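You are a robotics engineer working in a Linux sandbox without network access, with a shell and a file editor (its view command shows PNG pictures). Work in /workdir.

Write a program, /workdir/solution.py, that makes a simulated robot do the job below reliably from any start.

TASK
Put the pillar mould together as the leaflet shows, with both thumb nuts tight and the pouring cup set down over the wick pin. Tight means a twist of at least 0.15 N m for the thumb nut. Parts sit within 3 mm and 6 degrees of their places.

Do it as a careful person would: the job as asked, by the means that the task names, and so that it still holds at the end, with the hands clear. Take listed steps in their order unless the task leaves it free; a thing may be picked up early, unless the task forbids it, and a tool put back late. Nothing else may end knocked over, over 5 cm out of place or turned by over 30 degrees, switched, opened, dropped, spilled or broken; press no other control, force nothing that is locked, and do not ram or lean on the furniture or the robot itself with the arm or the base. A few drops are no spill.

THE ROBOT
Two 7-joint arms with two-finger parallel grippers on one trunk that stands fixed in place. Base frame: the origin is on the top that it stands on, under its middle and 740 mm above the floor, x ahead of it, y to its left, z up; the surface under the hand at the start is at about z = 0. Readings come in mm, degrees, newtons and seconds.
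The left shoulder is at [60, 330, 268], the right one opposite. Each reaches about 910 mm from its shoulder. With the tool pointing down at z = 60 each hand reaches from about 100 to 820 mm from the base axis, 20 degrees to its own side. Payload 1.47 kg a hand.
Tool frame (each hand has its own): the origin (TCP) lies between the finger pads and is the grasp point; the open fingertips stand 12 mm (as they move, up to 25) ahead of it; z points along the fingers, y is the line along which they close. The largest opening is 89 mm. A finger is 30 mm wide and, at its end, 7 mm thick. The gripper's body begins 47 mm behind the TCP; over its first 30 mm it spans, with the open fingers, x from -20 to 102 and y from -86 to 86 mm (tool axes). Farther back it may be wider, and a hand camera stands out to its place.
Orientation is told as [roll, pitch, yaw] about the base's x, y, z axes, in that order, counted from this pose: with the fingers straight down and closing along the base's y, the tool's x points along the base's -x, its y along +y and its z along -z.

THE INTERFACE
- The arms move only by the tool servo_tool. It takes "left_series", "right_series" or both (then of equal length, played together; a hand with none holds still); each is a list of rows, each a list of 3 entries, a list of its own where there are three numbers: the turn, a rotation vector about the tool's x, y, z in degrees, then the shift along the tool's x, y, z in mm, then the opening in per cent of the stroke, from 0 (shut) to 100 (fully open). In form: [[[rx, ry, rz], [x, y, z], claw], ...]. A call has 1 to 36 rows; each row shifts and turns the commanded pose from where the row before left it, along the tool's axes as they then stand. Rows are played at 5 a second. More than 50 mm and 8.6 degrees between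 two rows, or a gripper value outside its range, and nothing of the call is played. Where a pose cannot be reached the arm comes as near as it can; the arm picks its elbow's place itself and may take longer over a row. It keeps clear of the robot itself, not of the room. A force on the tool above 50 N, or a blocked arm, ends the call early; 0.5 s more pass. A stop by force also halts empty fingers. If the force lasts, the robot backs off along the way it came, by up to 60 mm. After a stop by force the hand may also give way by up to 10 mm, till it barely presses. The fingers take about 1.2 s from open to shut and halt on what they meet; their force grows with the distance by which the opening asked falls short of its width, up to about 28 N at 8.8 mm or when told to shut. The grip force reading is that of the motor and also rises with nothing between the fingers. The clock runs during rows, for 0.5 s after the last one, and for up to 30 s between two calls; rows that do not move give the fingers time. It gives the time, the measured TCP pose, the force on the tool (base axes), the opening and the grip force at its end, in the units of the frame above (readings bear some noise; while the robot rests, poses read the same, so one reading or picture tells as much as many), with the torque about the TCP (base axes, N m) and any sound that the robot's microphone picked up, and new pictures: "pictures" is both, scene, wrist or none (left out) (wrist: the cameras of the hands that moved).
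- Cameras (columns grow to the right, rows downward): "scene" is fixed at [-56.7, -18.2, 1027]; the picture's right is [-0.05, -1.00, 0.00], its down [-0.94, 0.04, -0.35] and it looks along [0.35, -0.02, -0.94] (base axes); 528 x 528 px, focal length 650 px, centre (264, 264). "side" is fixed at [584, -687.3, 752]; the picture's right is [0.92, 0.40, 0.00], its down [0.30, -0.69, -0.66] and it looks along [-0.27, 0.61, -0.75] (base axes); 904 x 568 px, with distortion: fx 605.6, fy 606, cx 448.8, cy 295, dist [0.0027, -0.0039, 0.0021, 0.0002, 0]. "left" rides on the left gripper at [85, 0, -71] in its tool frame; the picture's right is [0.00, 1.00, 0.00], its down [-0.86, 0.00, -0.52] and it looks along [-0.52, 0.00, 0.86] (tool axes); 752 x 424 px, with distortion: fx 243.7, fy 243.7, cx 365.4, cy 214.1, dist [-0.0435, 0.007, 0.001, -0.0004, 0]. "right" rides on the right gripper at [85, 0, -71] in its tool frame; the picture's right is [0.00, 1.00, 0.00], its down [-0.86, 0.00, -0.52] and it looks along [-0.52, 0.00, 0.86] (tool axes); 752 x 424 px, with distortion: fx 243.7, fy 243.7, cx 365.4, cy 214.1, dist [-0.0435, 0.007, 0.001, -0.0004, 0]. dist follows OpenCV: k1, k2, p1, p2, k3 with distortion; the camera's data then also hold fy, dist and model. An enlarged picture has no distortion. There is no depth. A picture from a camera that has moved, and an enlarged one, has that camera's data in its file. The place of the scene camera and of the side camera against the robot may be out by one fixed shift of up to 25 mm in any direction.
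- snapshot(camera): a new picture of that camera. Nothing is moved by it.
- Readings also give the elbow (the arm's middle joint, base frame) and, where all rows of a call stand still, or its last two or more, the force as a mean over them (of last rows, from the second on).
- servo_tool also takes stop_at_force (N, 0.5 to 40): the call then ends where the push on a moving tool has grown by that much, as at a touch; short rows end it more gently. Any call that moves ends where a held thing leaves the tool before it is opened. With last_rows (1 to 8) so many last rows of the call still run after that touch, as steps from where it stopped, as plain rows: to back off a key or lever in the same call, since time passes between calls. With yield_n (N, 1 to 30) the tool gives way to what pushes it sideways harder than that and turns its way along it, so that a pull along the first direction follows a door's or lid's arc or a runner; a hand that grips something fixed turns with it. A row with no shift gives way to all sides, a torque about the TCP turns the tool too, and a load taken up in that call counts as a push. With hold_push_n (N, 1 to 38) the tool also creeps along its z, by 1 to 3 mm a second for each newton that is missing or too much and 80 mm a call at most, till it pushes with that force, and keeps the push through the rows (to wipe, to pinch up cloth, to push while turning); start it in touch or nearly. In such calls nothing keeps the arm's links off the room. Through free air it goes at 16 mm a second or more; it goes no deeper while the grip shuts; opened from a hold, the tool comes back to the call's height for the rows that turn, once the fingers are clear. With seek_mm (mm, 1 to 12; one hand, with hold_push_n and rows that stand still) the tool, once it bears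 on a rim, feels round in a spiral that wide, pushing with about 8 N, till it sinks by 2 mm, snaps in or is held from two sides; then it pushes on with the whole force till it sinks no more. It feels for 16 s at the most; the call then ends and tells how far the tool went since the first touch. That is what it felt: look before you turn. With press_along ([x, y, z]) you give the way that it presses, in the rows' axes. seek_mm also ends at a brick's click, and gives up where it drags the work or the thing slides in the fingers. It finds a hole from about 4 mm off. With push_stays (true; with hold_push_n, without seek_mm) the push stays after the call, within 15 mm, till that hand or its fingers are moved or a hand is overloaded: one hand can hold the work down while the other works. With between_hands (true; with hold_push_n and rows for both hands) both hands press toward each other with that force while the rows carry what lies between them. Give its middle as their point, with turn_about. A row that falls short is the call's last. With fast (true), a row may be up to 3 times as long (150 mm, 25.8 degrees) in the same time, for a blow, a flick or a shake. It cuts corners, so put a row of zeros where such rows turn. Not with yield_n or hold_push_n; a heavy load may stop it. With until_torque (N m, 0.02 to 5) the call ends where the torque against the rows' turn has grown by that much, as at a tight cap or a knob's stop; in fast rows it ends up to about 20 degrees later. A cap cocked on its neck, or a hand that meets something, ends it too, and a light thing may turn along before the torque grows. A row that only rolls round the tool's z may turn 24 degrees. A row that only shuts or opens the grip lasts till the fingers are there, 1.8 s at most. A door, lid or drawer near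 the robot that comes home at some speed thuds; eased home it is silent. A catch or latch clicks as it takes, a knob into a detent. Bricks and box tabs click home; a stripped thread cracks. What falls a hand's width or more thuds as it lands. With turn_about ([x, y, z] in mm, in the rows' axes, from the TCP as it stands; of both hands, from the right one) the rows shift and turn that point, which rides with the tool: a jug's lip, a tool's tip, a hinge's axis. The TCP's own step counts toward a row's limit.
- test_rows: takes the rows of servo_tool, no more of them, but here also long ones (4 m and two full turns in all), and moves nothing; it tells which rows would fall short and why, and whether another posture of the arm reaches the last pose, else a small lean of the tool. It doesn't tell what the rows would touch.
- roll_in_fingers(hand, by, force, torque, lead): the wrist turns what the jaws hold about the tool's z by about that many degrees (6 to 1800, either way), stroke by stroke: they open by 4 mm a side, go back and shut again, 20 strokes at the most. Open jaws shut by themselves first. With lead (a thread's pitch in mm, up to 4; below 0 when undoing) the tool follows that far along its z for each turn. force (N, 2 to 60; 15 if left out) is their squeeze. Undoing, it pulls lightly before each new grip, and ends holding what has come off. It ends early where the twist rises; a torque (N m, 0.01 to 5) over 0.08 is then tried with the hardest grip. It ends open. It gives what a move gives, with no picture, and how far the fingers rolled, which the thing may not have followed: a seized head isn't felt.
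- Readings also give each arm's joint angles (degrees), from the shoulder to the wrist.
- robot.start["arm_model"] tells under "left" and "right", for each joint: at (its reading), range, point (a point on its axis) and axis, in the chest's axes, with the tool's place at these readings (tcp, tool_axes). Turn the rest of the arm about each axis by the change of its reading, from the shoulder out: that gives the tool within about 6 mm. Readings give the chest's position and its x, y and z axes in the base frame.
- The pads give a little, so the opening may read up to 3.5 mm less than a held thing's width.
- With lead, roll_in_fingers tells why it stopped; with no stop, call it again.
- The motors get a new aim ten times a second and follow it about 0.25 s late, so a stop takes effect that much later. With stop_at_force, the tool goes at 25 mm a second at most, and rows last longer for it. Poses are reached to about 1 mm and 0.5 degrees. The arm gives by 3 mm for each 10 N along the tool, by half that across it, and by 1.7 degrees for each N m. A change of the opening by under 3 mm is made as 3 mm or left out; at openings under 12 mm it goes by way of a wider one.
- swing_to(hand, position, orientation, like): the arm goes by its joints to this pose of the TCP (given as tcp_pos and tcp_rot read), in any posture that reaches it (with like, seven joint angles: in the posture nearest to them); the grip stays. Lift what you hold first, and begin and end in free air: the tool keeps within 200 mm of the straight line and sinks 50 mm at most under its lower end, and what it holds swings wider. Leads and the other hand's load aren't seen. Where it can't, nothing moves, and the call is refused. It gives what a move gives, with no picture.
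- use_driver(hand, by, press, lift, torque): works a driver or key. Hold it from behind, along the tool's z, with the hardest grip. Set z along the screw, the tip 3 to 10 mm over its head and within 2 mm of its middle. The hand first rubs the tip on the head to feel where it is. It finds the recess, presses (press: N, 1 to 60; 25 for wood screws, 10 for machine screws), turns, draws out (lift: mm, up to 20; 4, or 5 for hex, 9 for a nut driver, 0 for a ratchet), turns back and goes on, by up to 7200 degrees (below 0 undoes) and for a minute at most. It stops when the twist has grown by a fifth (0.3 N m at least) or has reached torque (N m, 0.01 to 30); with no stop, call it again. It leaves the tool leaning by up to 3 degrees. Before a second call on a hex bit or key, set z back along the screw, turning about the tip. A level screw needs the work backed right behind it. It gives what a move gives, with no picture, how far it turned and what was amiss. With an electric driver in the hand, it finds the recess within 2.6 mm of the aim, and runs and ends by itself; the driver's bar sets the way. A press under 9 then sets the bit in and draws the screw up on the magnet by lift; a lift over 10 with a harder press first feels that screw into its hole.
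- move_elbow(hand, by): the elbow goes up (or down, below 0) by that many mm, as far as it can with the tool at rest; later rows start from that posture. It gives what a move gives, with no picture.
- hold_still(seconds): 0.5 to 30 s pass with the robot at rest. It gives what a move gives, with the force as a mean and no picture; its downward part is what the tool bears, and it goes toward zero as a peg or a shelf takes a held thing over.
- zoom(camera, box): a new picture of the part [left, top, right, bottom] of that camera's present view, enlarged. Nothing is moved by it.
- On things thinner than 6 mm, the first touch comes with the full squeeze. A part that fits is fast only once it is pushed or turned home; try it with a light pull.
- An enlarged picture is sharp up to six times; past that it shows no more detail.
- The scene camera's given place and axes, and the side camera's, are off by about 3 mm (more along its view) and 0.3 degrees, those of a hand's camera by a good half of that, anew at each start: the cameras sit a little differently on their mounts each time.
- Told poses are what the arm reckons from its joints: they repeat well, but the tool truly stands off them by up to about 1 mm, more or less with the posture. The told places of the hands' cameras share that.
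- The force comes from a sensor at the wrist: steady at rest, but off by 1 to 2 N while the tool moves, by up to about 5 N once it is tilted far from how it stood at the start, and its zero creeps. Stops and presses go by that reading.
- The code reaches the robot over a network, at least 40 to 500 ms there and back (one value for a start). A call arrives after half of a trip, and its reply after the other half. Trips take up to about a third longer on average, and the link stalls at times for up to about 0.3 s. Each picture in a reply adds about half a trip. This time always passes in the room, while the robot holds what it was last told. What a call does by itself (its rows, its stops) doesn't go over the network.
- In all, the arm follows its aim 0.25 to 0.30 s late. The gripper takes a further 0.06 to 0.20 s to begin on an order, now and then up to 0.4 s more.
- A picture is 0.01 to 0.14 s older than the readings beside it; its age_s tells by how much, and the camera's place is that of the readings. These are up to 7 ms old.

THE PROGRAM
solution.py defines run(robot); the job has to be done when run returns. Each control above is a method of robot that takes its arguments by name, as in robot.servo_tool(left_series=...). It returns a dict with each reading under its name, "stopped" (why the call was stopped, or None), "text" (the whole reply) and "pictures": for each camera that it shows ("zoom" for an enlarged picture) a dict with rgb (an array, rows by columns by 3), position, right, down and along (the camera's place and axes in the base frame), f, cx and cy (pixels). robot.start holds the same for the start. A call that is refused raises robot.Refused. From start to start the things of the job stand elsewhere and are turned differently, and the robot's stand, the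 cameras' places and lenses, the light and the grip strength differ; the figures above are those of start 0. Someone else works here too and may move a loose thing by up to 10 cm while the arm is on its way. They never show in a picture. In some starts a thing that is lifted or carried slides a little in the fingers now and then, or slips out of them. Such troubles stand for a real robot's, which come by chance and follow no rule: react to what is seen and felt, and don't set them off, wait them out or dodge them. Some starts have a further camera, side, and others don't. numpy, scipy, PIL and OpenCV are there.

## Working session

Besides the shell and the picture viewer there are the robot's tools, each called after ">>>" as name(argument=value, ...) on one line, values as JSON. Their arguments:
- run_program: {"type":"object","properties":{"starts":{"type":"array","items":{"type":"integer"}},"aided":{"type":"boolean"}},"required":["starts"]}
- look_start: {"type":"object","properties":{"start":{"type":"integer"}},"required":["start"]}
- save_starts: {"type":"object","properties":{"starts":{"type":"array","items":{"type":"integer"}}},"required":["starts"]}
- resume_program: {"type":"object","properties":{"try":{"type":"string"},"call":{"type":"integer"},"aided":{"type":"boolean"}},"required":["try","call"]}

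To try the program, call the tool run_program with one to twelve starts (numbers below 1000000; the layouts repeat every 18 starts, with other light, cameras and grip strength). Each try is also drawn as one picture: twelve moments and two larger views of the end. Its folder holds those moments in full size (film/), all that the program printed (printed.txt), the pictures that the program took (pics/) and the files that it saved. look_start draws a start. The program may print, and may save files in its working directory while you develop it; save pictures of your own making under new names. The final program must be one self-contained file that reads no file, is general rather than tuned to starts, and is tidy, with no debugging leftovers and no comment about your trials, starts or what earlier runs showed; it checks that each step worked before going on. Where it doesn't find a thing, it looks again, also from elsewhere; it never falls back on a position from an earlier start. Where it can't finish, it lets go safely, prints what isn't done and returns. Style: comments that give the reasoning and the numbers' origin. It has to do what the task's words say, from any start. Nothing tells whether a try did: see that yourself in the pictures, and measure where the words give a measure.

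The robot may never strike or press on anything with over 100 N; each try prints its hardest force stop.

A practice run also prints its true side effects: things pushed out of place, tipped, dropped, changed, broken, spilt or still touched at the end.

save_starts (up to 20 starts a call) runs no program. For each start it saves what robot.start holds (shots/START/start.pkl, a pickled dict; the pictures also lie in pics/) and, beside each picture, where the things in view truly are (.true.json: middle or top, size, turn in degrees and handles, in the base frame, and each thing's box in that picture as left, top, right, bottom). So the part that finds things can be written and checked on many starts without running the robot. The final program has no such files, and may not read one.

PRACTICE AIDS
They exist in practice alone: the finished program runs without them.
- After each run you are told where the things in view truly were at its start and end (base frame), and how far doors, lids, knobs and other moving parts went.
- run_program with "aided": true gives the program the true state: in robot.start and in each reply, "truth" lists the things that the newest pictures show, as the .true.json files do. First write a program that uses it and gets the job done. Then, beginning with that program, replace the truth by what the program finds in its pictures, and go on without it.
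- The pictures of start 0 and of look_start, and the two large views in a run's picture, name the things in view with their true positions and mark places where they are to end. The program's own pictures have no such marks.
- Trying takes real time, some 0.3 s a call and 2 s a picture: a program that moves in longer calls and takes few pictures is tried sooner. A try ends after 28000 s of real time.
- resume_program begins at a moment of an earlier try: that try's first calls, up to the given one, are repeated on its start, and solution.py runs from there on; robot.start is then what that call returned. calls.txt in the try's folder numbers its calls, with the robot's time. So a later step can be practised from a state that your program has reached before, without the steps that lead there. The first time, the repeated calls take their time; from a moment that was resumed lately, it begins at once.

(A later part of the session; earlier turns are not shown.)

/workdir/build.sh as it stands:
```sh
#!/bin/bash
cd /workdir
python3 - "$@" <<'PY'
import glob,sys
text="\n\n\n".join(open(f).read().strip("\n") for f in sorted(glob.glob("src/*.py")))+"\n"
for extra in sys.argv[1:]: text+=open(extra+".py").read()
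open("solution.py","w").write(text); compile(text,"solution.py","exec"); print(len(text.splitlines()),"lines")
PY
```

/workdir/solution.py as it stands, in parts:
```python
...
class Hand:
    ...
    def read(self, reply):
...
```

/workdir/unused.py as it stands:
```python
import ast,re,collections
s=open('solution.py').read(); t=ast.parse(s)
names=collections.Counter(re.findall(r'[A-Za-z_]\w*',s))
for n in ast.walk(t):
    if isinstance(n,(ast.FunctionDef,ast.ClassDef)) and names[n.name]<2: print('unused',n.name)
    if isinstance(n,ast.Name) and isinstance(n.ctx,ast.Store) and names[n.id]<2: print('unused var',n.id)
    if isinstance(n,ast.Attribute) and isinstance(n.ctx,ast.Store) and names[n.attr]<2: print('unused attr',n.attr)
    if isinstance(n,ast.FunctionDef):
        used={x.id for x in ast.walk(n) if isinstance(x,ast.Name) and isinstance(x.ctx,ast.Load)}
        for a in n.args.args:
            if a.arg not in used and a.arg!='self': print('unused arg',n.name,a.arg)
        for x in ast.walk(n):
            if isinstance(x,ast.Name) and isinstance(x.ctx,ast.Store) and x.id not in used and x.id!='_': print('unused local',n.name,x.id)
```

```bash
cd /workdir && cat src/40_motion.py src/60_rig.py | cut -c1-110
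```

```text
# ----------------------------------------------------------------------------------------
# Arms and hands
# ----------------------------------------------------------------------------------------

class Arm:
    """An arm's kinematics, from the model that the robot gives of it."""

    # A wall may stand 200 mm beside a shoulder (y = 330); the elbow's housing is 115 mm thick.
    ELBOW_SPREAD = 400.0
    JOINT_MARGIN = 8.0

    def __init__(self, model, chest):
        self.at, self.range = np.array(model["at"]), np.array(model["range"])
        self.points = apply(chest, model["point"])
        self.axes = unit(np.array(model["axis"]) @ chest[:3, :3].T)
        self.tool = chest @ from_axes(model["tcp"], *model["tool_axes"])
        self.shoulder = self.points[0]

    def forward(self, joints):
        """The tool's pose, and a point on each joint's axis and that axis."""
        pose, points, axes = np.eye(4), [], []
        for point, axis, angle in zip(self.points, self.axes, joints - self.at):
            points.append(pose[:3, :3] @ point + pose[:3, 3])
            axes.append(pose[:3, :3] @ axis)
            step = turn(axis, angle)
            step[:3, 3] = point - step[:3, :3] @ point
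            pose = pose @ step
        return pose @ self.tool, np.array(points), np.array(axes)

    def solve(self, tool, seed, fixed=()):
        """The joints that reach the pose with the least change from seed, as rows do; or None."""
        joints, lever = np.array(seed, float), 300.0  # mm that count as much as one radian
        for _ in range(25):
            pose, points, axes = self.forward(joints)
            twist = cv2.Rodrigues(tool[:3, :3] @ pose[:3, :3].T)[0].ravel()
            error = np.r_[place(tool) - place(pose), lever * twist]
            if np.linalg.norm(error) < 0.5:
                return joints
            jacobian = np.r_[np.cross(axes, place(pose) - points).T, lever * axes.T]
            jacobian[:, list(fixed)] = 0
            step = np.degrees(jacobian.T @ np.linalg.solve(jacobian @ jacobian.T + 100 * np.eye(6),
                                                           error))
            joints += step * min(1, 30 / abs(step).max())
        return None

    def follow(self, joints, goal):
        """The joints after a straight move to goal; None if the arm may not go that way."""
        for tool in straight(self.forward(joints)[0], goal, 40, 15):
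            joints = self.solve(tool, joints)
            if joints is None or not self.allows(joints):
                return None
        return joints

    def slack(self, joints):
        """Degrees left to the nearest joint's end."""
        return np.minimum(joints - self.range[:, 0], self.range[:, 1] - joints).min()

    def allows(self, joints):
        spheres = self.spheres(joints)
        # The forearm's corner is 30 mm slimmer than the elbow.
        spread = max(abs(spheres[3, 1]), abs(spheres[4, 1]) - 30)
        # A wrist that is turned over would have to swing wide to get anywhere else, and an
        # upper arm that lies back level folds the gripper into the shoulder.
        return (self.slack(joints) > self.JOINT_MARGIN and spread < self.ELBOW_SPREAD
                and abs(joints[4]) < 115 and joints[1] > -85)

    def spheres(self, joints):
        """The links as rows of (x, y, z, radius): shoulder to elbow (3), corner (4) to flange."""
        tool, points, axes = self.forward(joints)
        corner = points[4] + axes[4] * ((points[3] - points[4]) @ axes[4])
        centres = np.vstack([np.linspace(points[0], points[3], 4),
                             np.linspace(corner, points[4], 5),
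                             apply(tool, [(0, 0, -320), (0, 0, -250), (0, 0, -180)])])
        # Radii from pictures of the arm. The first two include the margin that the robot
        # keeps between one arm and the other.
        return np.c_[centres, [132, 115, 85, 100, 75, 60, 60, 70, 75, 62, 62, 55]]

    def postures(self, tool):
        """Postures for a pose: with the elbow straight up first, then swung to the sides."""
        flange = apply(tool, (0, 0, -260)) - self.shoulder
        if np.linalg.norm(flange) > 720:  # upper arm 298, forearm 351, wrist 76
            return
        bearing = heading(flange) * np.sign(self.axes[0, 2])
        upright = tool[2, 2] < -0.95
        for swivel in (0, 15, -15, 35, -35):
            for wrist in [(0, 60)] if upright else [(0, 60), (80, 60), (-80, 60), (0, -40)]:
                joints = self.solve(tool, [bearing, -10, swivel, 120, *wrist, 0], fixed=[2])
                if joints is not None:
                    joints[[0, 4, 6]] = wrap(joints[[0, 4, 6]])
                    if self.allows(joints):
                        yield joints


def straight(start, goal, step, angle):
    """Poses along the straight line to goal, at most step mm and angle degrees apart."""
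    way, twist = place(goal) - place(start), rotation_vector(inverse(start) @ goal)
    count = max(1, math.ceil(max(np.linalg.norm(way) / step, np.linalg.norm(twist) / angle)))
    return [shift(way * k / count) @ start @ turn(twist, k / count) for k in range(1, count + 1)]


class Hand:
    """One arm with its gripper and camera: its newest readings and its simple moves."""

    def __init__(self, robot, name):
        start = robot.start
        self.robot, self.name, self.side = robot, name, 1 if name == "left" else -1
        self.arm = Arm(start["arm_model"][name],
                       from_axes(start["chest position"], *start["chest axes"]))
        self.load = None       # what it holds: a Load
        self.lost_at = None    # where it was when it last lost a load
        self.read(start)
        self.aim = self.pose   # the commanded pose, from which rows count
        self.claw = 100.0
        self.shunned = []      # poses at which it has failed
        self.camera = Camera(name)
        self.lens = View(start["pictures"][name], self.camera)
        self.mount = inverse(self.pose) @ self.lens.told

    def own(self, x, y, z, yaw):
        """A pose with the fingers down, given for the left hand and mirrored for the right."""
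        return pointing_down((x, y * self.side, z), yaw * self.side)

    def read(self, reply):
        def reading(key):
            return np.array(reply[f"{self.name}_{key}"], float)

        roll, pitch, yaw = reading("tcp_rot")
        self.pose = (shift(reading("tcp_pos")) @ turn(Z, yaw) @ turn(Y, pitch) @ turn(X, roll)
                     @ FINGERS_DOWN)
        self.joints, self.width = reading("joint angles"), float(reading("width"))
        self.force = reading("ft_force")
        self.stopped, self.rested = reply["stopped"], False
        # Empty fingers shut further; even on the thin pin they have 4 mm to go.
        if self.load and (self.width < self.load.width - 2.5 or self.told_of_loss()):
            load, self.load, self.aim = self.load, None, self.pose
            self.lost_at = place(self.pose)
            # Left to themselves, the fingers might shut on a stud or the wick pin.
            self.set_opening(load.grasp.width + PLAY)
            raise Setback(f"the {load.shape.name} has slipped out of the fingers")
        return reply

    def told_of_loss(self):
        """The robot's own word of a loss may come a call after the fingers have shown it."""
        return "left the tool" in str(self.stopped)

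    def series(self, poses):
        steps = [inverse(a) @ b for a, b in zip([self.aim, *poses], poses)]
        rows = [[rotation_vector(step).tolist(), place(step).tolist(), self.claw] for step in steps]
        return {f"{self.name}_series": rows}

    def play(self, poses, **options):
        """Go through the poses; False if the touch that was asked for ended the move early."""
        for first in range(0, len(poses), 36):  # the most rows in a call
            batch = poses[first:first + 36]
            reply = self.read(self.robot.servo_tool(**self.series(batch), **options))
            fell_short = "out of reach" in reply["text"]
            self.aim = self.pose if self.stopped or fell_short else batch[-1]
            if fell_short:
                self.shunned.append(poses[-1])
                raise OutOfReach(f"the {self.name} arm fell short of a pose")
            if self.told_of_loss():
                return self.play(straight(self.aim, poses[-1], 5, 3), **options)
            if self.stopped and "as much as was asked" in self.stopped:
                return False
            if self.stopped:
                raise Setback(f"the {self.name} hand was stopped: {self.stopped}")
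        return True

    def shuns(self, tool):
        """Whether the hand has failed at about that pose, or straight above or below it."""
        return any(alike(tool, at_height(pose, tool[2, 3]), 15, 15) for pose in self.shunned)

    def reaches(self, goal):
        """Ask the robot whether a straight move to goal is open to this arm."""
        reply = self.robot.test_rows(**self.series(straight(self.aim, goal, 35, 7)))
        return "every row is in reach" in reply["text"]

    def move(self, goal):
        """A straight move through free air, in rows well within the 50 mm and 8.6 degrees."""
        for _ in range(3):
            self.play(straight(self.aim, goal, 35, 7))
            if alike(self.pose, goal, 2.2, 1.3):  # what friction in the joints may leave
                return
            self.aim = self.pose  # a push or a roll has moved the commanded pose

    def feel(self, goal, force, step=5.0):
        """A straight, slow move that ends at a touch; True if it got all the way.

        The force reading wavers by 1 to 2 N in motion, so 2 to 4 N is the lightest sure touch.
        """
        return self.play(straight(self.aim, goal, step, 3), stop_at_force=force)

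    def home_in(self, goal, point, force):
        """Come down the last few mm to goal so that point (tool frame) is right over its place.

        Friction leaves the joints up to 1 mm short, so each step adds what the one before
        left undone. Returns that correction, for going on downward; None after a touch.
        """
        bias, target = np.eye(4), apply(goal, point)
        for height in (6, 4, 2, 0):
            if not self.feel(bias @ shift(0, 0, height) @ goal, force):
                return None
            miss = 0.8 * (target - apply(self.pose, point))
            twist = 0.8 * rotation_vector(goal @ inverse(self.pose))[2]
            bias = shift(*miss[:2], 0) @ about(target, turn(Z, twist)) @ bias
        return bias

    def swing(self, goal, joints):
        """Go to the posture by the joints; False if the robot finds no way there."""
        yaw, pitch, roll = Rotation.from_matrix((goal @ FINGERS_DOWN)[:3, :3]).as_euler("ZYX", True)
        try:
            self.read(self.robot.swing_to(hand=self.name, position=place(goal).tolist(),
                                          orientation=[roll, pitch, yaw], like=joints.tolist()))
        except self.robot.Refused:
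            return False
        self.aim = self.pose if self.stopped else goal
        if self.told_of_loss():
            return self.swing(goal, joints)
        if self.stopped:
            raise Setback(f"the {self.name} arm was stopped: {self.stopped}")
        return True

    def set_opening(self, width):
        self.claw = min(100.0, 100 * width / STROKE)
        self.play([self.aim])

    def roll(self, by, torque):
        """Screw down what stands between the fingers; True once it takes that torque."""
        self.read(self.robot.roll_in_fingers(hand=self.name, by=by, torque=torque,
                                             lead=THREAD_PITCH))
        self.aim, self.claw = self.pose, 100 * self.width / STROKE
        slipping = re.search(r"strokes slip, at about ([\d.]+)", str(self.stopped))
        return ("rose to the torque" in str(self.stopped)
                or bool(slipping) and float(slipping[1]) > 0.85 * torque)

    def rest(self, seconds=0.5):
        """The arm creeps on by some tenths of a millimetre after a call; wait that out."""
        if not self.rested:
            self.read(self.robot.hold_still(seconds=seconds))
            self.rested = True

    def view(self, picture):
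        """Pictures and TCP readings disagree by about 1 mm; rows go by the readings."""
        tool = told_pose(picture) @ inverse(self.mount)  # its axes have more digits
        tool[:3, 3] = place(self.pose)
        return View({**picture, "position": place(tool @ self.mount)}, self.camera, tool,
                    self.width, self.lens.gain)

    def look_around(self):
        self.rest()
        return self.view(self.robot.snapshot(camera=self.name)["pictures"][self.name])

    def faces(self, point):
        """Whether the point is well within the camera's view."""
        self.lens.told = self.pose @ self.mount
        return self.lens.in_frame(self.lens.project(point), 30)

    def look_at(self, points, margin):
        """An enlarged picture of the points, with margin mm around them."""
        self.rest()
        self.lens.told = self.pose @ self.mount
        return self.view(enlarge(self.robot, self.lens, points, margin))
# ----------------------------------------------------------------------------------------
# Long moves
# ----------------------------------------------------------------------------------------

# Poses for the left hand (x, y, z, yaw); the right hand's are their mirror images.
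PARKING = (440, 400, 400, 180)
# The cameras look toward the robot, then toward each other, then away from the robot.
LOOKOUTS = [(400, 220, 330, 180), (430, 260, 300, 270), (360, 200, 300, 45)]


class Rig:
    """Both hands and the bench before them. One hand works while the other is parked."""

    def __init__(self, robot):
        self.hands = [Hand(robot, "right"), Hand(robot, "left")]
        for hand, other in zip(self.hands, self.hands[::-1]):
            hand.other = other
            hand.parked = next(hand.arm.postures(hand.own(*PARKING)))
        self.bench = Bench(self.hands)

    @staticmethod
    def above(hand, tool):
        return raised(tool, hand.load and hand.load.at(tool))

    def rise(self, hand):
        if not alike(self.above(hand, hand.aim), hand.aim, 5, 1):
            hand.move(self.above(hand, hand.aim))

    def swing_over(self, hand, tool):
        """Go to the travelling height above tool, in a posture that leads straight down to it."""
        planner, top = Planner(self.bench), self.above(hand, tool)
        self.rise(hand)
        joints, _ = planner.way_down(hand, top, tool, hand.other.joints)
        try:
            if joints is None:
                raise OutOfReach(f"the {hand.name} arm has no posture for a pose")
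            if abs(joints - hand.joints).max() < 4:
                hand.move(top)
            elif not self.swing_clear_of_things(planner, hand, top, joints):
                raise OutOfReach(f"the {hand.name} arm finds no way to a pose")
            if not alike(top, tool, 30, 1) and not hand.reaches(tool):
                raise OutOfReach(f"the {hand.name} arm cannot come down there")
        except OutOfReach:
            hand.shunned.append(tool)
            if hand.load:
                hand.shunned.append(hand.load.origin @ hand.load.grasp.pose)
            raise

    @staticmethod
    def swing_clear_of_things(planner, hand, goal, joints):
        """Swing straight to the posture if that way is open, else by a way high up."""
        def obstacles(route):
            postures = [hand.joints, *(posture for _, posture in route)]
            return sum(not planner.swing_clear(hand, *leg) for leg in zip(postures, postures[1:]))

        def swing_along(route):
            return all(hand.swing(*stop) for stop in route)

        end = (goal, joints)
        if not obstacles([end]) and swing_along([end]):
            return True
        lift = shift(0, 0, 140)  # takes a load above the leaflet
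        ends = [(lift @ pose, hand.arm.follow(posture, lift @ pose))
                for pose, posture in ((hand.aim, hand.joints), end)]
        up, down = ([stop] if stop[1] is not None else [] for stop in ends)
        vias = [(via, posture) for via in (hand.own(*LOOKOUTS[0]), hand.own(*PARKING))
                for posture in hand.arm.postures(via)]
        via = min(vias, key=lambda via: obstacles([via, end]))
        routes = [[via, end], [*up, *down, end], [*up, via, *down, end]]
        return any(swing_along(route) for route in sorted(routes, key=obstacles))

    def travel(self, hand, goal):
        if not alike(hand.aim, goal, 0.1, 0.1):
            self.swing_over(hand, goal)
        if not alike(hand.aim, goal, 0.1, 0.1):
            hand.move(goal)

    def park(self, hand):
        self.travel(hand, hand.own(*PARKING))

    def viewpoints(self, hand, point):
        """Poses from which the hand sees the point from all round, in the order of its wrist.

        The camera looks back past the fingers, toward the tool's -x. So where the hand
        cannot stand right over the point, it backs off along +x.
        """
        planner, found = Planner(self.bench), []
        for yaw in range(0, 360, 20):
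            for back in (0, 60, 120):
                tool = pointing_down((*point[:2], 195), yaw) @ shift(back, 0, 0)
                joints, _ = planner.way_down(hand, tool, tool, hand.other.parked)
                if (joints is not None and not hand.shuns(tool)
                        and gripper_gap(tool, STROKE, planner.cloud) > 10):
                    found.append((joints[6], tool))
                    break
        return [tool for _, tool in sorted(found, key=lambda item: item[0])]

    def take_viewpoint(self, hand, point, choose):
        """Go to the viewpoint that choose picks from those left; False if the hand gets to none."""
        for _ in range(4):
            poses = self.viewpoints(hand, point)
            if poses:
                self.park(hand.other)
                with contextlib.suppress(OutOfReach):
                    self.travel(hand, choose(poses))
                    return True
        return False

    def look_round(self, hand, points, margin):
        """Close views of the points from three sides, as far as the hand gets there."""
        views = []
        for share in (0.15, 0.5, 0.85):
            if (self.take_viewpoint(hand, np.mean(points, axis=0),
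                                    lambda poses: poses[int(share * len(poses))])
                    and not any(alike(view.tool, hand.pose, 10, 10) for view in views)):
                views.append(hand.look_at(points, margin))
        return views

    def go_across(self, hand, point, tool):
        """Bring the hand, or else the other, to where it sees the point from well aside of
        tool's camera. Returns the hand that got there."""
        def unsuited(pose):
            return (abs(angle_between(pose[:3, 0], tool[:3, 0] - tool[:3, 2]) - 75)
                    + math.dist(place(pose)[:2], point[:2]) / 3)

        for looker in (hand, hand.other):
            if self.take_viewpoint(looker, point, lambda poses: min(poses, key=unsuited)):
                return looker
        raise OutOfReach("neither hand gets to a place from which to look")

    def look_across(self, hand, part, tool):
        """A close view of the part that, together with one from tool, gives height and tilt."""
        return self.go_across(hand, part.middle, tool).look_at(part.corners, 15)
```

```bash
cd /workdir && awk 'length>100 {print FILENAME": "FNR}' src/*.py; python3 unused.py; ./build.sh; grep -n -i -E "(#|\"\"\").*(\bstarts?\b|\bruns?\b|trial|earlier|practice|debug|todo|truth)" solution.py; grep -n -E "open\(|pickle|truth|import os|savez|imwrite|print\(" solution.py; python3 -m pyflakes solution.py 2>&1 | head; python3 -c "import ast;ast.parse(open('solution.py').read())"; md5sum solution.py; cp solution.py final_a.py
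```

```text
unused arg _fall job
unused __getattr__
2583 lines
1538:        """Whether hand and load stay in free air while the joints go evenly from start to end."""
2301:        """Run the nut down its stud till it takes the torque, and check that it is down."""
2251:            print("The mould is put together, both nuts are tight and the cup is on.")
2253:            print(f"Giving up: {reason}. Not done: {', '.join(task[0] for task in self.tasks())}.")
2267:                print(f"Setback while trying to {words}: {setback}.")
2579:                print(f"Setback while withdrawing: {setback}.")
python3.13: No module named pyflakes
5790c6842eaf4c4a6e0a8d360703e310  solution.py
```

>>> run_program(starts=[200,201,202,203,204,205,206,207,208,209,210,211])

```text
start 200: the program ran to its end; ended at 1067 s after 513 calls; force stops 0; side effects: none; picture: runs/052_start200/film.png
truly, at the start (base frame, mm): wick pin middle [363.0, 230.0, 75.0], turned -90.0 degrees; mould half middle [252.0, 414.0, 49.0], turned -14.0 degrees; mould half middle [207.0, 122.0, 49.0], turned -76.0 degrees; clamp collar middle [248.0, -140.0, 21.0], turned -90.0 degrees; top plate middle [353.0, -140.0, 21.0], turned -90.0 degrees; pouring cup middle [384.0, 308.0, 25.0], turned -46.0 degrees; thumb nut middle [422.0, 8.0, 16.0], turned 140.0 degrees; thumb nut middle [355.0, -238.0, 16.0], turned -66.0 degrees; mould base middle [313.0, 80.0, 70.0], turned -90.0 degrees; pillar mould leaflet middle [590.0, 80.0, 133.0], turned -90.0 degrees; grey work board middle [323.0, 80.0, 17.0], turned -90.0 degrees
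truly, at the end (base frame, mm): wick pin middle [313.0, 80.0, 75.0], turned -131.0 degrees; mould half middle [323.0, 80.0, 67.0], turned -90.0 degrees; mould half middle [301.0, 79.0, 67.0], turned 90.0 degrees; clamp collar middle [313.0, 80.0, 71.0], turned -90.0 degrees; top plate middle [313.0, 80.0, 111.0], turned 90.0 degrees; pouring cup middle [313.0, 79.0, 124.0], turned -8.0 degrees; thumb nut middle [313.0, 136.0, 122.0], turned 163.0 degrees; thumb nut middle [313.0, 24.0, 122.0], turned -56.0 degrees
The mould is put together, both nuts are tight and the cup is on.

start 201: the program ran to its end; ended at 1186 s after 502 calls; force stops 0; side effects: none; picture: runs/052_start201/film.png
truly, at the start (base frame, mm): wick pin middle [413.0, 230.0, 75.0], turned -90.0 degrees; mould half middle [259.0, 242.0, 49.0], turned 48.0 degrees; mould half middle [250.0, 321.0, 49.0], turned -33.0 degrees; clamp collar middle [298.0, -140.0, 21.0], turned -90.0 degrees; top plate middle [403.0, -140.0, 21.0], turned -90.0 degrees; pouring cup middle [330.0, 325.0, 25.0], turned -125.0 degrees; thumb nut middle [499.0, -26.0, 16.0], turned 151.0 degrees; thumb nut middle [531.0, -190.0, 16.0], turned -22.0 degrees; mould base middle [363.0, 80.0, 70.0], turned -90.0 degrees; grey work board middle [373.0, 80.0, 17.0], turned -90.0 degrees; pillar mould leaflet middle [644.0, 102.0, 133.0], turned -91.0 degrees
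truly, at the end (base frame, mm): wick pin middle [363.0, 80.0, 75.0], turned -120.0 degrees; mould half middle [374.0, 79.0, 67.0], turned -90.0 degrees; mould half middle [351.0, 79.0, 67.0], turned 90.0 degrees; clamp collar middle [363.0, 79.0, 71.0], turned -90.0 degrees; top plate middle [363.0, 80.0, 111.0], turned -90.0 degrees; pouring cup middle [363.0, 79.0, 124.0], turned 161.0 degrees; thumb nut middle [363.0, 136.0, 122.0], turned -164.0 degrees; thumb nut middle [363.0, 24.0, 122.0], turned -163.0 degrees
Setback while trying to fit the pouring cup: the pouring cup has slipped out of the fingers.
The mould is put together, both nuts are tight and the cup is on.

start 202: the program ran to its end; ended at 1146 s after 522 calls; force stops 0; side effects: none; picture: runs/052_start202/film.png
truly, at the start (base frame, mm): wick pin middle [413.0, 230.0, 75.0], turned -90.0 degrees; mould half middle [239.0, -8.0, 49.0], turned 100.0 degrees; mould half middle [158.0, 262.0, 11.0], turned 56.0 degrees; clamp collar middle [298.0, -140.0, 21.0], turned -90.0 degrees; top plate middle [403.0, -140.0, 21.0], turned -90.0 degrees; pouring cup middle [401.0, 361.0, 25.0], turned 139.0 degrees; thumb nut middle [452.0, 187.0, 16.0], turned 151.0 degrees; thumb nut middle [460.0, -192.0, 16.0], turned -135.0 degrees; mould base middle [363.0, 80.0, 70.0], turned -90.0 degrees; grey work board middle [373.0, 80.0, 17.0], turned -90.0 degrees; pillar mould leaflet middle [646.0, 83.0, 133.0], turned -92.0 degrees
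truly, at the end (base frame, mm): wick pin middle [363.0, 80.0, 75.0], turned -119.0 degrees; mould half middle [374.0, 80.0, 67.0], turned -90.0 degrees; mould half middle [351.0, 80.0, 67.0], turned 90.0 degrees; clamp collar middle [362.0, 80.0, 71.0], turned -90.0 degrees; top plate middle [363.0, 80.0, 111.0], turned 90.0 degrees; pouring cup middle [363.0, 81.0, 124.0], turned 109.0 degrees; thumb nut middle [362.0, 136.0, 122.0], turned 75.0 degrees; thumb nut middle [363.0, 24.0, 122.0], turned -110.0 degrees
The mould is put together, both nuts are tight and the cup is on.

start 203: the program ran to its end; ended at 957 s after 470 calls; force stops 0; side effects: none; picture: runs/052_start203/film.png
truly, at the start (base frame, mm): wick pin middle [413.0, 230.0, 75.0], turned -90.0 degrees; mould half middle [250.0, 39.0, 49.0], turned 99.0 degrees; mould half middle [240.0, 387.0, 49.0], turned -125.0 degrees; clamp collar middle [298.0, -140.0, 21.0], turned -90.0 degrees; top plate middle [403.0, -140.0, 21.0], turned -90.0 degrees; pouring cup middle [514.0, 359.0, 25.0], turned 116.0 degrees; thumb nut middle [442.0, 161.0, 16.0], turned -58.0 degrees; thumb nut middle [433.0, -249.0, 16.0], turned -17.0 degrees; pillar mould leaflet middle [650.0, 77.0, 133.0], turned -90.0 degrees; mould base middle [363.0, 80.0, 70.0], turned -90.0 degrees; grey work board middle [373.0, 80.0, 17.0], turned -90.0 degrees
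truly, at the end (base frame, mm): wick pin middle [362.0, 81.0, 75.0], turned -90.0 degrees; mould half middle [350.0, 80.0, 67.0], turned 91.0 degrees; mould half middle [373.0, 80.0, 67.0], turned -89.0 degrees; clamp collar middle [362.0, 81.0, 71.0], turned -90.0 degrees; top plate middle [362.0, 81.0, 111.0], turned 90.0 degrees; pouring cup middle [361.0, 81.0, 124.0], turned 87.0 degrees; thumb nut middle [361.0, 137.0, 122.0], turned -133.0 degrees; thumb nut middle [363.0, 25.0, 122.0], turned 22.0 degrees
Setback while trying to tighten the first thumb nut: the first thumb nut has not come down tight on the plate.
The mould is put together, both nuts are tight and the cup is on.

start 204: the program ran to its end; ended at 1027 s after 466 calls; force stops 0; side effects: none; picture: runs/052_start204/film.png
truly, at the start (base frame, mm): wick pin middle [413.0, 30.0, 75.0], turned -90.0 degrees; mould half middle [261.0, -64.0, 49.0], turned 117.0 degrees; mould half middle [251.0, 164.0, 49.0], turned 131.0 degrees; clamp collar middle [298.0, -340.0, 21.0], turned -90.0 degrees; top plate middle [403.0, -340.0, 21.0], turned -90.0 degrees; pouring cup middle [506.0, 161.0, 25.0], turned -81.0 degrees; thumb nut middle [488.0, -47.0, 16.0], turned 89.0 degrees; thumb nut middle [483.0, -410.0, 16.0], turned -117.0 degrees; mould base middle [363.0, -120.0, 70.0], turned -90.0 degrees; grey work board middle [373.0, -120.0, 17.0], turned -90.0 degrees; pillar mould leaflet middle [650.0, -112.0, 133.0], turned -91.0 degrees
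truly, at the end (base frame, mm): wick pin middle [363.0, -120.0, 75.0], turned -90.0 degrees; mould half middle [352.0, -120.0, 67.0], turned 90.0 degrees; mould half middle [374.0, -120.0, 67.0], turned -90.0 degrees; clamp collar middle [362.0, -121.0, 71.0], turned 90.0 degrees; top plate middle [363.0, -120.0, 111.0], turned 90.0 degrees; pouring cup middle [363.0, -120.0, 124.0], turned -110.0 degrees; thumb nut middle [363.0, -64.0, 122.0], turned -141.0 degrees; thumb nut middle [363.0, -176.0, 122.0], turned -109.0 degrees
The mould is put together, both nuts are tight and the cup is on.

start 205: the program ran to its end; ended at 1105 s after 580 calls; force stops 0; side effects: none; picture: runs/052_start205/film.png
truly, at the start (base frame, mm): wick pin middle [413.0, 80.0, 75.0], turned -90.0 degrees; mould half middle [221.0, -116.0, 49.0], turned -45.0 degrees; mould half middle [230.0, 19.0, 49.0], turned -17.0 degrees; clamp collar middle [298.0, -290.0, 21.0], turned -90.0 degrees; top plate middle [403.0, -290.0, 21.0], turned -90.0 degrees; pouring cup middle [368.0, 150.0, 25.0], turned -46.0 degrees; thumb nut middle [506.0, -34.0, 16.0], turned 52.0 degrees; thumb nut middle [410.0, -403.0, 16.0], turned 47.0 degrees; pillar mould leaflet middle [640.0, -70.0, 133.0], turned -90.0 degrees; mould base middle [363.0, -70.0, 70.0], turned -90.0 degrees; grey work board middle [373.0, -70.0, 17.0], turned -90.0 degrees
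truly, at the end (base frame, mm): wick pin middle [363.0, -70.0, 75.0], turned -120.0 degrees; mould half middle [352.0, -71.0, 67.0], turned 90.0 degrees; mould half middle [375.0, -70.0, 67.0], turned -90.0 degrees; clamp collar middle [364.0, -70.0, 71.0], turned -90.0 degrees; top plate middle [363.0, -70.0, 111.0], turned -90.0 degrees; pouring cup middle [363.0, -70.0, 124.0], turned -106.0 degrees; thumb nut middle [363.0, -126.0, 122.0], turned -62.0 degrees; thumb nut middle [363.0, -14.0, 122.0], turned 69.0 degrees
Setback while trying to fit the wick pin: the wick pin does not go home.
The mould is put together, both nuts are tight and the cup is on.

start 206: the program ran to its end; ended at 994 s after 423 calls; force stops 0; side effects: none; picture: runs/052_start206/film.png
truly, at the start (base frame, mm): wick pin middle [363.0, 180.0, 75.0], turned -90.0 degrees; mould half middle [201.0, -57.0, 49.0], turned -4.0 degrees; mould half middle [195.0, 63.0, 49.0], turned 33.0 degrees; clamp collar middle [248.0, -190.0, 21.0], turned -90.0 degrees; top plate middle [353.0, -190.0, 21.0], turned -90.0 degrees; pouring cup middle [288.0, 286.0, 25.0], turned 157.0 degrees; thumb nut middle [434.0, 56.0, 16.0], turned -137.0 degrees; thumb nut middle [449.0, -307.0, 16.0], turned -21.0 degrees; pillar mould leaflet middle [590.0, 30.0, 133.0], turned -90.0 degrees; mould base middle [313.0, 30.0, 70.0], turned -90.0 degrees; grey work board middle [323.0, 30.0, 17.0], turned -90.0 degrees
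truly, at the end (base frame, mm): wick pin middle [312.0, 30.0, 75.0], turned -121.0 degrees; mould half middle [324.0, 30.0, 67.0], turned -90.0 degrees; mould half middle [301.0, 30.0, 67.0], turned 90.0 degrees; clamp collar middle [313.0, 30.0, 71.0], turned -90.0 degrees; top plate middle [313.0, 30.0, 111.0], turned 90.0 degrees; pouring cup middle [313.0, 30.0, 124.0], turned -113.0 degrees; thumb nut middle [313.0, -26.0, 122.0], turned -155.0 degrees; thumb nut middle [312.0, 86.0, 122.0], turned 55.0 degrees
The mould is put together, both nuts are tight and the cup is on.

start 207: the program ran to its end; ended at 917 s after 446 calls; force stops 0; side effects: none; picture: runs/052_start207/film.png
truly, at the start (base frame, mm): wick pin middle [413.0, 180.0, 75.0], turned -90.0 degrees; mould half middle [257.0, 357.0, 49.0], turned 119.0 degrees; mould half middle [261.0, 266.0, 49.0], turned 99.0 degrees; clamp collar middle [298.0, -190.0, 21.0], turned -90.0 degrees; top plate middle [403.0, -190.0, 21.0], turned -90.0 degrees; pouring cup middle [460.0, 294.0, 25.0], turned -77.0 degrees; thumb nut middle [465.0, -61.0, 16.0], turned -84.0 degrees; thumb nut middle [465.0, -259.0, 16.0], turned 106.0 degrees; mould base middle [363.0, 30.0, 70.0], turned -90.0 degrees; pillar mould leaflet middle [646.0, 40.0, 133.0], turned -90.0 degrees; grey work board middle [373.0, 30.0, 17.0], turned -90.0 degrees
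truly, at the end (base frame, mm): wick pin middle [362.0, 30.0, 75.0], turned -121.0 degrees; mould half middle [374.0, 30.0, 67.0], turned -90.0 degrees; mould half middle [351.0, 30.0, 67.0], turned 90.0 degrees; clamp collar middle [363.0, 30.0, 71.0], turned -90.0 degrees; top plate middle [363.0, 30.0, 111.0], turned 90.0 degrees; pouring cup middle [362.0, 30.0, 124.0], turned -107.0 degrees; thumb nut middle [362.0, 86.0, 122.0], turned -70.0 degrees; thumb nut middle [362.0, -26.0, 122.0], turned 146.0 degrees
The mould is put together, both nuts are tight and the cup is on.

start 208: the program ran to its end; ended at 1067 s after 543 calls; force stops 0; side effects: none; picture: runs/052_start208/film.png
truly, at the start (base frame, mm): wick pin middle [413.0, 180.0, 75.0], turned -90.0 degrees; mould half middle [234.0, 50.0, 20.0], turned 162.0 degrees; mould half middle [232.0, 174.0, 49.0], turned 127.0 degrees; clamp collar middle [298.0, -190.0, 21.0], turned -90.0 degrees; top plate middle [403.0, -190.0, 21.0], turned -90.0 degrees; pouring cup middle [382.0, 303.0, 25.0], turned -100.0 degrees; thumb nut middle [467.0, 35.0, 16.0], turned -167.0 degrees; thumb nut middle [351.0, -295.0, 16.0], turned -62.0 degrees; mould base middle [363.0, 30.0, 70.0], turned -90.0 degrees; grey work board middle [373.0, 30.0, 17.0], turned -90.0 degrees; pillar mould leaflet middle [650.0, 51.0, 133.0], turned -90.0 degrees
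truly, at the end (base frame, mm): wick pin middle [363.0, 30.0, 75.0], turned -120.0 degrees; mould half middle [374.0, 31.0, 67.0], turned -90.0 degrees; mould half middle [351.0, 30.0, 67.0], turned 90.0 degrees; clamp collar middle [363.0, 30.0, 71.0], turned -90.0 degrees; top plate middle [363.0, 30.0, 111.0], turned -90.0 degrees; pouring cup middle [363.0, 31.0, 124.0], turned 165.0 degrees; thumb nut middle [363.0, -26.0, 122.0], turned 165.0 degrees; thumb nut middle [363.0, 86.0, 122.0], turned -82.0 degrees
Setback while trying to fit the second mould half: the second mould half is not on its seat.
Setback while trying to fit the top plate: the top plate has slipped out of the fingers.
The mould is put together, both nuts are tight and the cup is on.

start 209: the program ran to its end; ended at 914 s after 483 calls; force stops 0; side effects: none; picture: runs/052_start209/film.png
truly, at the start (base frame, mm): wick pin middle [363.0, 180.0, 75.0], turned -90.0 degrees; mould half middle [193.0, 333.0, 49.0], turned -169.0 degrees; mould half middle [204.0, 236.0, 49.0], turned 120.0 degrees; clamp collar middle [248.0, -190.0, 21.0], turned -90.0 degrees; top plate middle [353.0, -190.0, 21.0], turned -90.0 degrees; pouring cup middle [436.0, 338.0, 25.0], turned 70.0 degrees; thumb nut middle [405.0, -110.0, 16.0], turned 71.0 degrees; thumb nut middle [410.0, -196.0, 16.0], turned 103.0 degrees; mould base middle [313.0, 30.0, 70.0], turned -90.0 degrees; pillar mould leaflet middle [596.0, 6.0, 133.0], turned -89.0 degrees; grey work board middle [323.0, 30.0, 17.0], turned -90.0 degrees
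truly, at the end (base frame, mm): wick pin middle [313.0, 30.0, 75.0], turned -120.0 degrees; mould half middle [325.0, 30.0, 67.0], turned -90.0 degrees; mould half middle [302.0, 31.0, 67.0], turned 90.0 degrees; clamp collar middle [313.0, 31.0, 71.0], turned -90.0 degrees; top plate middle [314.0, 30.0, 111.0], turned -90.0 degrees; pouring cup middle [314.0, 30.0, 124.0], turned -19.0 degrees; thumb nut middle [313.0, -26.0, 122.0], turned 169.0 degrees; thumb nut middle [313.0, 86.0, 122.0], turned -7.0 degrees
The mould is put together, both nuts are tight and the cup is on.

start 210: the program ran to its end; ended at 1202 s after 570 calls; force stops 0; side effects: none; picture: runs/052_start210/film.png
truly, at the start (base frame, mm): wick pin middle [413.0, 230.0, 75.0], turned -90.0 degrees; mould half middle [270.0, 27.0, 49.0], turned 123.0 degrees; mould half middle [253.0, 205.0, 49.0], turned 62.0 degrees; clamp collar middle [298.0, -140.0, 21.0], turned -90.0 degrees; top plate middle [403.0, -140.0, 21.0], turned -90.0 degrees; pouring cup middle [478.0, 404.0, 25.0], turned 75.0 degrees; thumb nut middle [461.0, 31.0, 16.0], turned -3.0 degrees; thumb nut middle [331.0, -247.0, 16.0], turned 114.0 degrees; mould base middle [363.0, 80.0, 70.0], turned -90.0 degrees; grey work board middle [373.0, 80.0, 17.0], turned -90.0 degrees; pillar mould leaflet middle [640.0, 80.0, 133.0], turned -90.0 degrees
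truly, at the end (base frame, mm): wick pin middle [363.0, 80.0, 75.0], turned -120.0 degrees; mould half middle [374.0, 80.0, 67.0], turned -90.0 degrees; mould half middle [352.0, 80.0, 67.0], turned 90.0 degrees; clamp collar middle [363.0, 80.0, 71.0], turned -90.0 degrees; top plate middle [363.0, 80.0, 111.0], turned 90.0 degrees; pouring cup middle [363.0, 80.0, 124.0], turned 105.0 degrees; thumb nut middle [363.0, 24.0, 122.0], turned 7.0 degrees; thumb nut middle [363.0, 136.0, 122.0], turned 129.0 degrees
Setback while trying to fit the second thumb nut: the thumb nut has slipped out of the fingers.
Setback while trying to fit the second thumb nut: the right arm finds no way to a pose.
The mould is put together, both nuts are tight and the cup is on.

start 211: the program ran to its end; ended at 941 s after 486 calls; force stops 0; side effects: none; picture: runs/052_start211/film.png
truly, at the start (base frame, mm): wick pin middle [413.0, 30.0, 75.0], turned -90.0 degrees; mould half middle [250.0, 44.0, 49.0], turned -134.0 degrees; mould half middle [261.0, -30.0, 49.0], turned 138.0 degrees; clamp collar middle [298.0, -340.0, 21.0], turned -90.0 degrees; top plate middle [403.0, -340.0, 21.0], turned -90.0 degrees; pouring cup middle [356.0, 197.0, 25.0], turned -131.0 degrees; thumb nut middle [514.0, -170.0, 16.0], turned -23.0 degrees; thumb nut middle [531.0, -376.0, 16.0], turned 132.0 degrees; pillar mould leaflet middle [640.0, -120.0, 133.0], turned -90.0 degrees; mould base middle [363.0, -120.0, 70.0], turned -90.0 degrees; grey work board middle [373.0, -120.0, 17.0], turned -90.0 degrees
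truly, at the end (base frame, mm): wick pin middle [363.0, -120.0, 75.0], turned -119.0 degrees; mould half middle [374.0, -121.0, 67.0], turned -90.0 degrees; mould half middle [352.0, -121.0, 67.0], turned 90.0 degrees; clamp collar middle [363.0, -120.0, 71.0], turned 90.0 degrees; top plate middle [363.0, -120.0, 111.0], turned -90.0 degrees; pouring cup middle [363.0, -120.0, 124.0], turned 18.0 degrees; thumb nut middle [363.0, -176.0, 122.0], turned 76.0 degrees; thumb nut middle [363.0, -64.0, 122.0], turned 174.0 degrees
The mould is put together, both nuts are tight and the cup is on.
```

View /workdir/runs/052_start203/film.png

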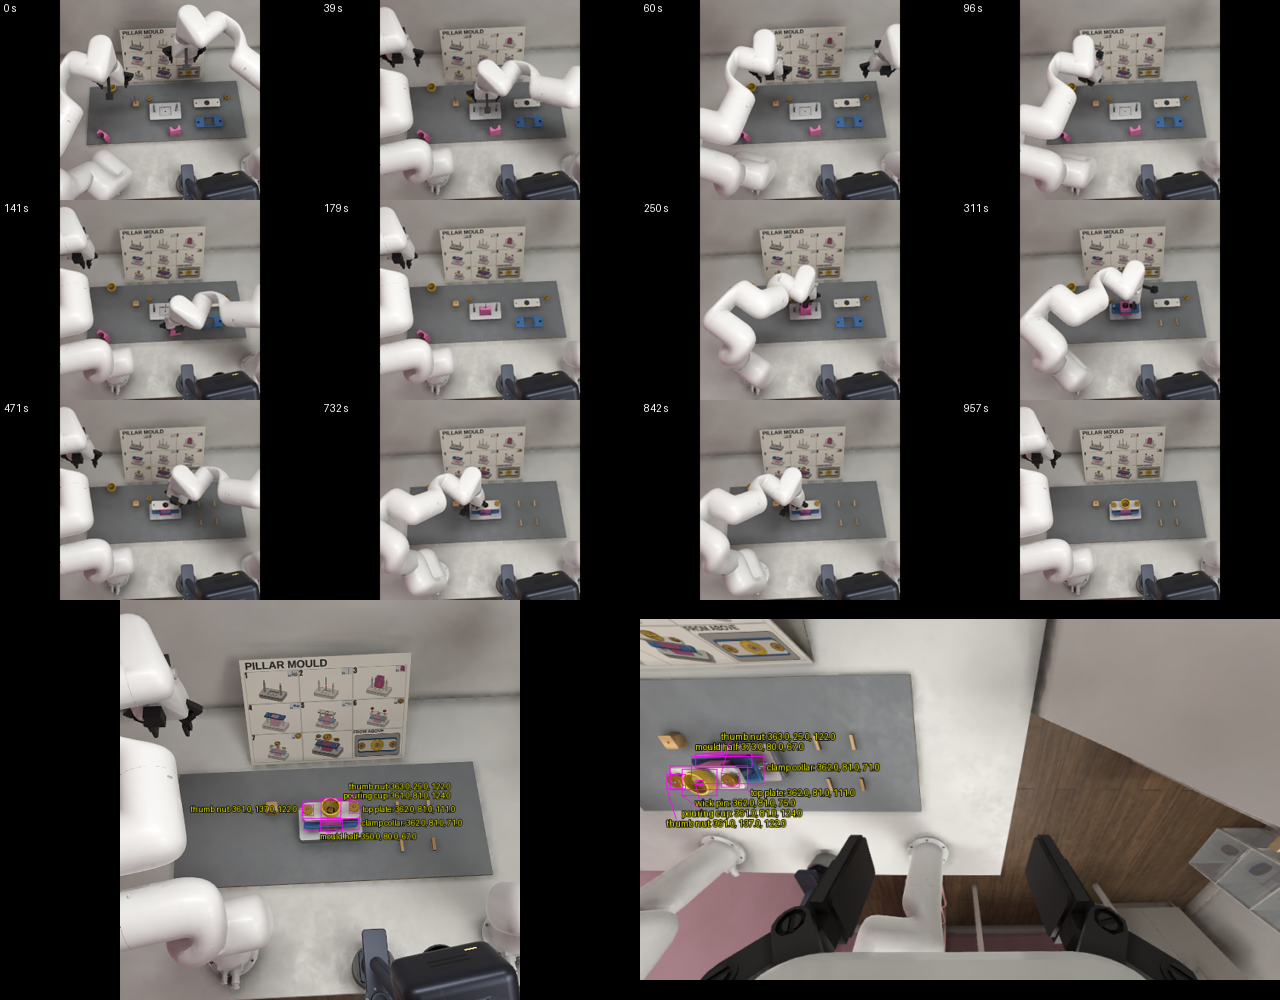

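```bash
cd /workdir && ls runs/052_start203 | head; grep -n -i "roll_in" runs/052_start203/calls.txt | cut -c1-260 | head -30; ./build.sh dbg
```

```text
calls.txt
film
film.png
pics
printed.txt
solution.py
297:297 471.5 s roll_in_fingers
302:302 526.2 s roll_in_fingers
307:307 580.7 s roll_in_fingers
312:312 597.0 s roll_in_fingers
338:338 633.8 s roll_in_fingers
386:386 731.6 s roll_in_fingers
391:391 786.9 s roll_in_fingers
396:396 842.5 s roll_in_fingers
401:401 867.9 s roll_in_fingers
413:413 890.6 s roll_in_fingers
2691 lines
```

>>> run_program(starts=[203,205,208], aided=true)

```text
start 203: the program ran to its end; ended at 967 s after 472 calls; force stops 0; side effects: none; picture: runs/053_start203/film.png
truly, at the start (base frame, mm): wick pin middle [413.0, 230.0, 75.0], turned -90.0 degrees; mould half middle [250.0, 39.0, 49.0], turned 99.0 degrees; mould half middle [240.0, 387.0, 49.0], turned -125.0 degrees; clamp collar middle [298.0, -140.0, 21.0], turned -90.0 degrees; top plate middle [403.0, -140.0, 21.0], turned -90.0 degrees; pouring cup middle [514.0, 359.0, 25.0], turned 116.0 degrees; thumb nut middle [442.0, 161.0, 16.0], turned -58.0 degrees; thumb nut middle [433.0, -249.0, 16.0], turned -17.0 degrees; pillar mould leaflet middle [650.0, 77.0, 133.0], turned -90.0 degrees; mould base middle [363.0, 80.0, 70.0], turned -90.0 degrees; grey work board middle [373.0, 80.0, 17.0], turned -90.0 degrees
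truly, at the end (base frame, mm): wick pin middle [361.0, 81.0, 75.0], turned -89.0 degrees; mould half middle [350.0, 81.0, 67.0], turned 91.0 degrees; mould half middle [373.0, 81.0, 67.0], turned -89.0 degrees; clamp collar middle [361.0, 81.0, 71.0], turned -89.0 degrees; top plate middle [362.0, 81.0, 111.0], turned 91.0 degrees; pouring cup middle [362.0, 82.0, 124.0], turned 86.0 degrees; thumb nut middle [360.0, 137.0, 122.0], turned -132.0 degrees; thumb nut middle [362.0, 25.0, 122.0], turned -30.0 degrees
The mould is put together, both nuts are tight and the cup is on.
cpu 47 pictures 117 calls 472

start 205: the program ran to its end; ended at 962 s after 444 calls; force stops 0; side effects: none; picture: runs/053_start205/film.png
truly, at the start (base frame, mm): wick pin middle [413.0, 80.0, 75.0], turned -90.0 degrees; mould half middle [221.0, -116.0, 49.0], turned -45.0 degrees; mould half middle [230.0, 19.0, 49.0], turned -17.0 degrees; clamp collar middle [298.0, -290.0, 21.0], turned -90.0 degrees; top plate middle [403.0, -290.0, 21.0], turned -90.0 degrees; pouring cup middle [368.0, 150.0, 25.0], turned -46.0 degrees; thumb nut middle [506.0, -34.0, 16.0], turned 52.0 degrees; thumb nut middle [410.0, -403.0, 16.0], turned 47.0 degrees; pillar mould leaflet middle [640.0, -70.0, 133.0], turned -90.0 degrees; mould base middle [363.0, -70.0, 70.0], turned -90.0 degrees; grey work board middle [373.0, -70.0, 17.0], turned -90.0 degrees
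truly, at the end (base frame, mm): wick pin middle [362.0, -70.0, 75.0], turned -120.0 degrees; mould half middle [351.0, -70.0, 67.0], turned 91.0 degrees; mould half middle [374.0, -70.0, 67.0], turned -89.0 degrees; clamp collar middle [362.0, -70.0, 71.0], turned -89.0 degrees; top plate middle [362.0, -70.0, 111.0], turned -90.0 degrees; pouring cup middle [363.0, -70.0, 124.0], turned -105.0 degrees; thumb nut middle [363.0, -126.0, 122.0], turned -61.0 degrees; thumb nut middle [362.0, -14.0, 122.0], turned 93.0 degrees
The mould is put together, both nuts are tight and the cup is on.
cpu 43 pictures 114 calls 444

start 208: the program ran to its end; ended at 1438 s after 640 calls; force stops 0; side effects: none; picture: runs/053_start208/film.png
truly, at the start (base frame, mm): wick pin middle [413.0, 180.0, 75.0], turned -90.0 degrees; mould half middle [234.0, 50.0, 20.0], turned 162.0 degrees; mould half middle [232.0, 174.0, 49.0], turned 127.0 degrees; clamp collar middle [298.0, -190.0, 21.0], turned -90.0 degrees; top plate middle [403.0, -190.0, 21.0], turned -90.0 degrees; pouring cup middle [382.0, 303.0, 25.0], turned -100.0 degrees; thumb nut middle [467.0, 35.0, 16.0], turned -167.0 degrees; thumb nut middle [351.0, -295.0, 16.0], turned -62.0 degrees; mould base middle [363.0, 30.0, 70.0], turned -90.0 degrees; grey work board middle [373.0, 30.0, 17.0], turned -90.0 degrees; pillar mould leaflet middle [650.0, 51.0, 133.0], turned -90.0 degrees
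truly, at the end (base frame, mm): wick pin middle [363.0, 30.0, 75.0], turned -112.0 degrees; mould half middle [374.0, 30.0, 67.0], turned -90.0 degrees; mould half middle [352.0, 30.0, 67.0], turned 90.0 degrees; clamp collar middle [363.0, 31.0, 71.0], turned -90.0 degrees; top plate middle [364.0, 30.0, 111.0], turned -90.0 degrees; pouring cup middle [363.0, 30.0, 124.0], turned 169.0 degrees; thumb nut middle [363.0, -26.0, 122.0], turned 140.0 degrees; thumb nut middle [363.0, 86.0, 122.0], turned -81.0 degrees
Setback while trying to fit the second mould half: the mould half has slipped out of the fingers.
Setback while trying to fit the second mould half: the second mould half does not come to lie so that it can be fitted.
The mould is put together, both nuts are tight and the cup is on.
cpu 395 pictures 171 calls 640
```

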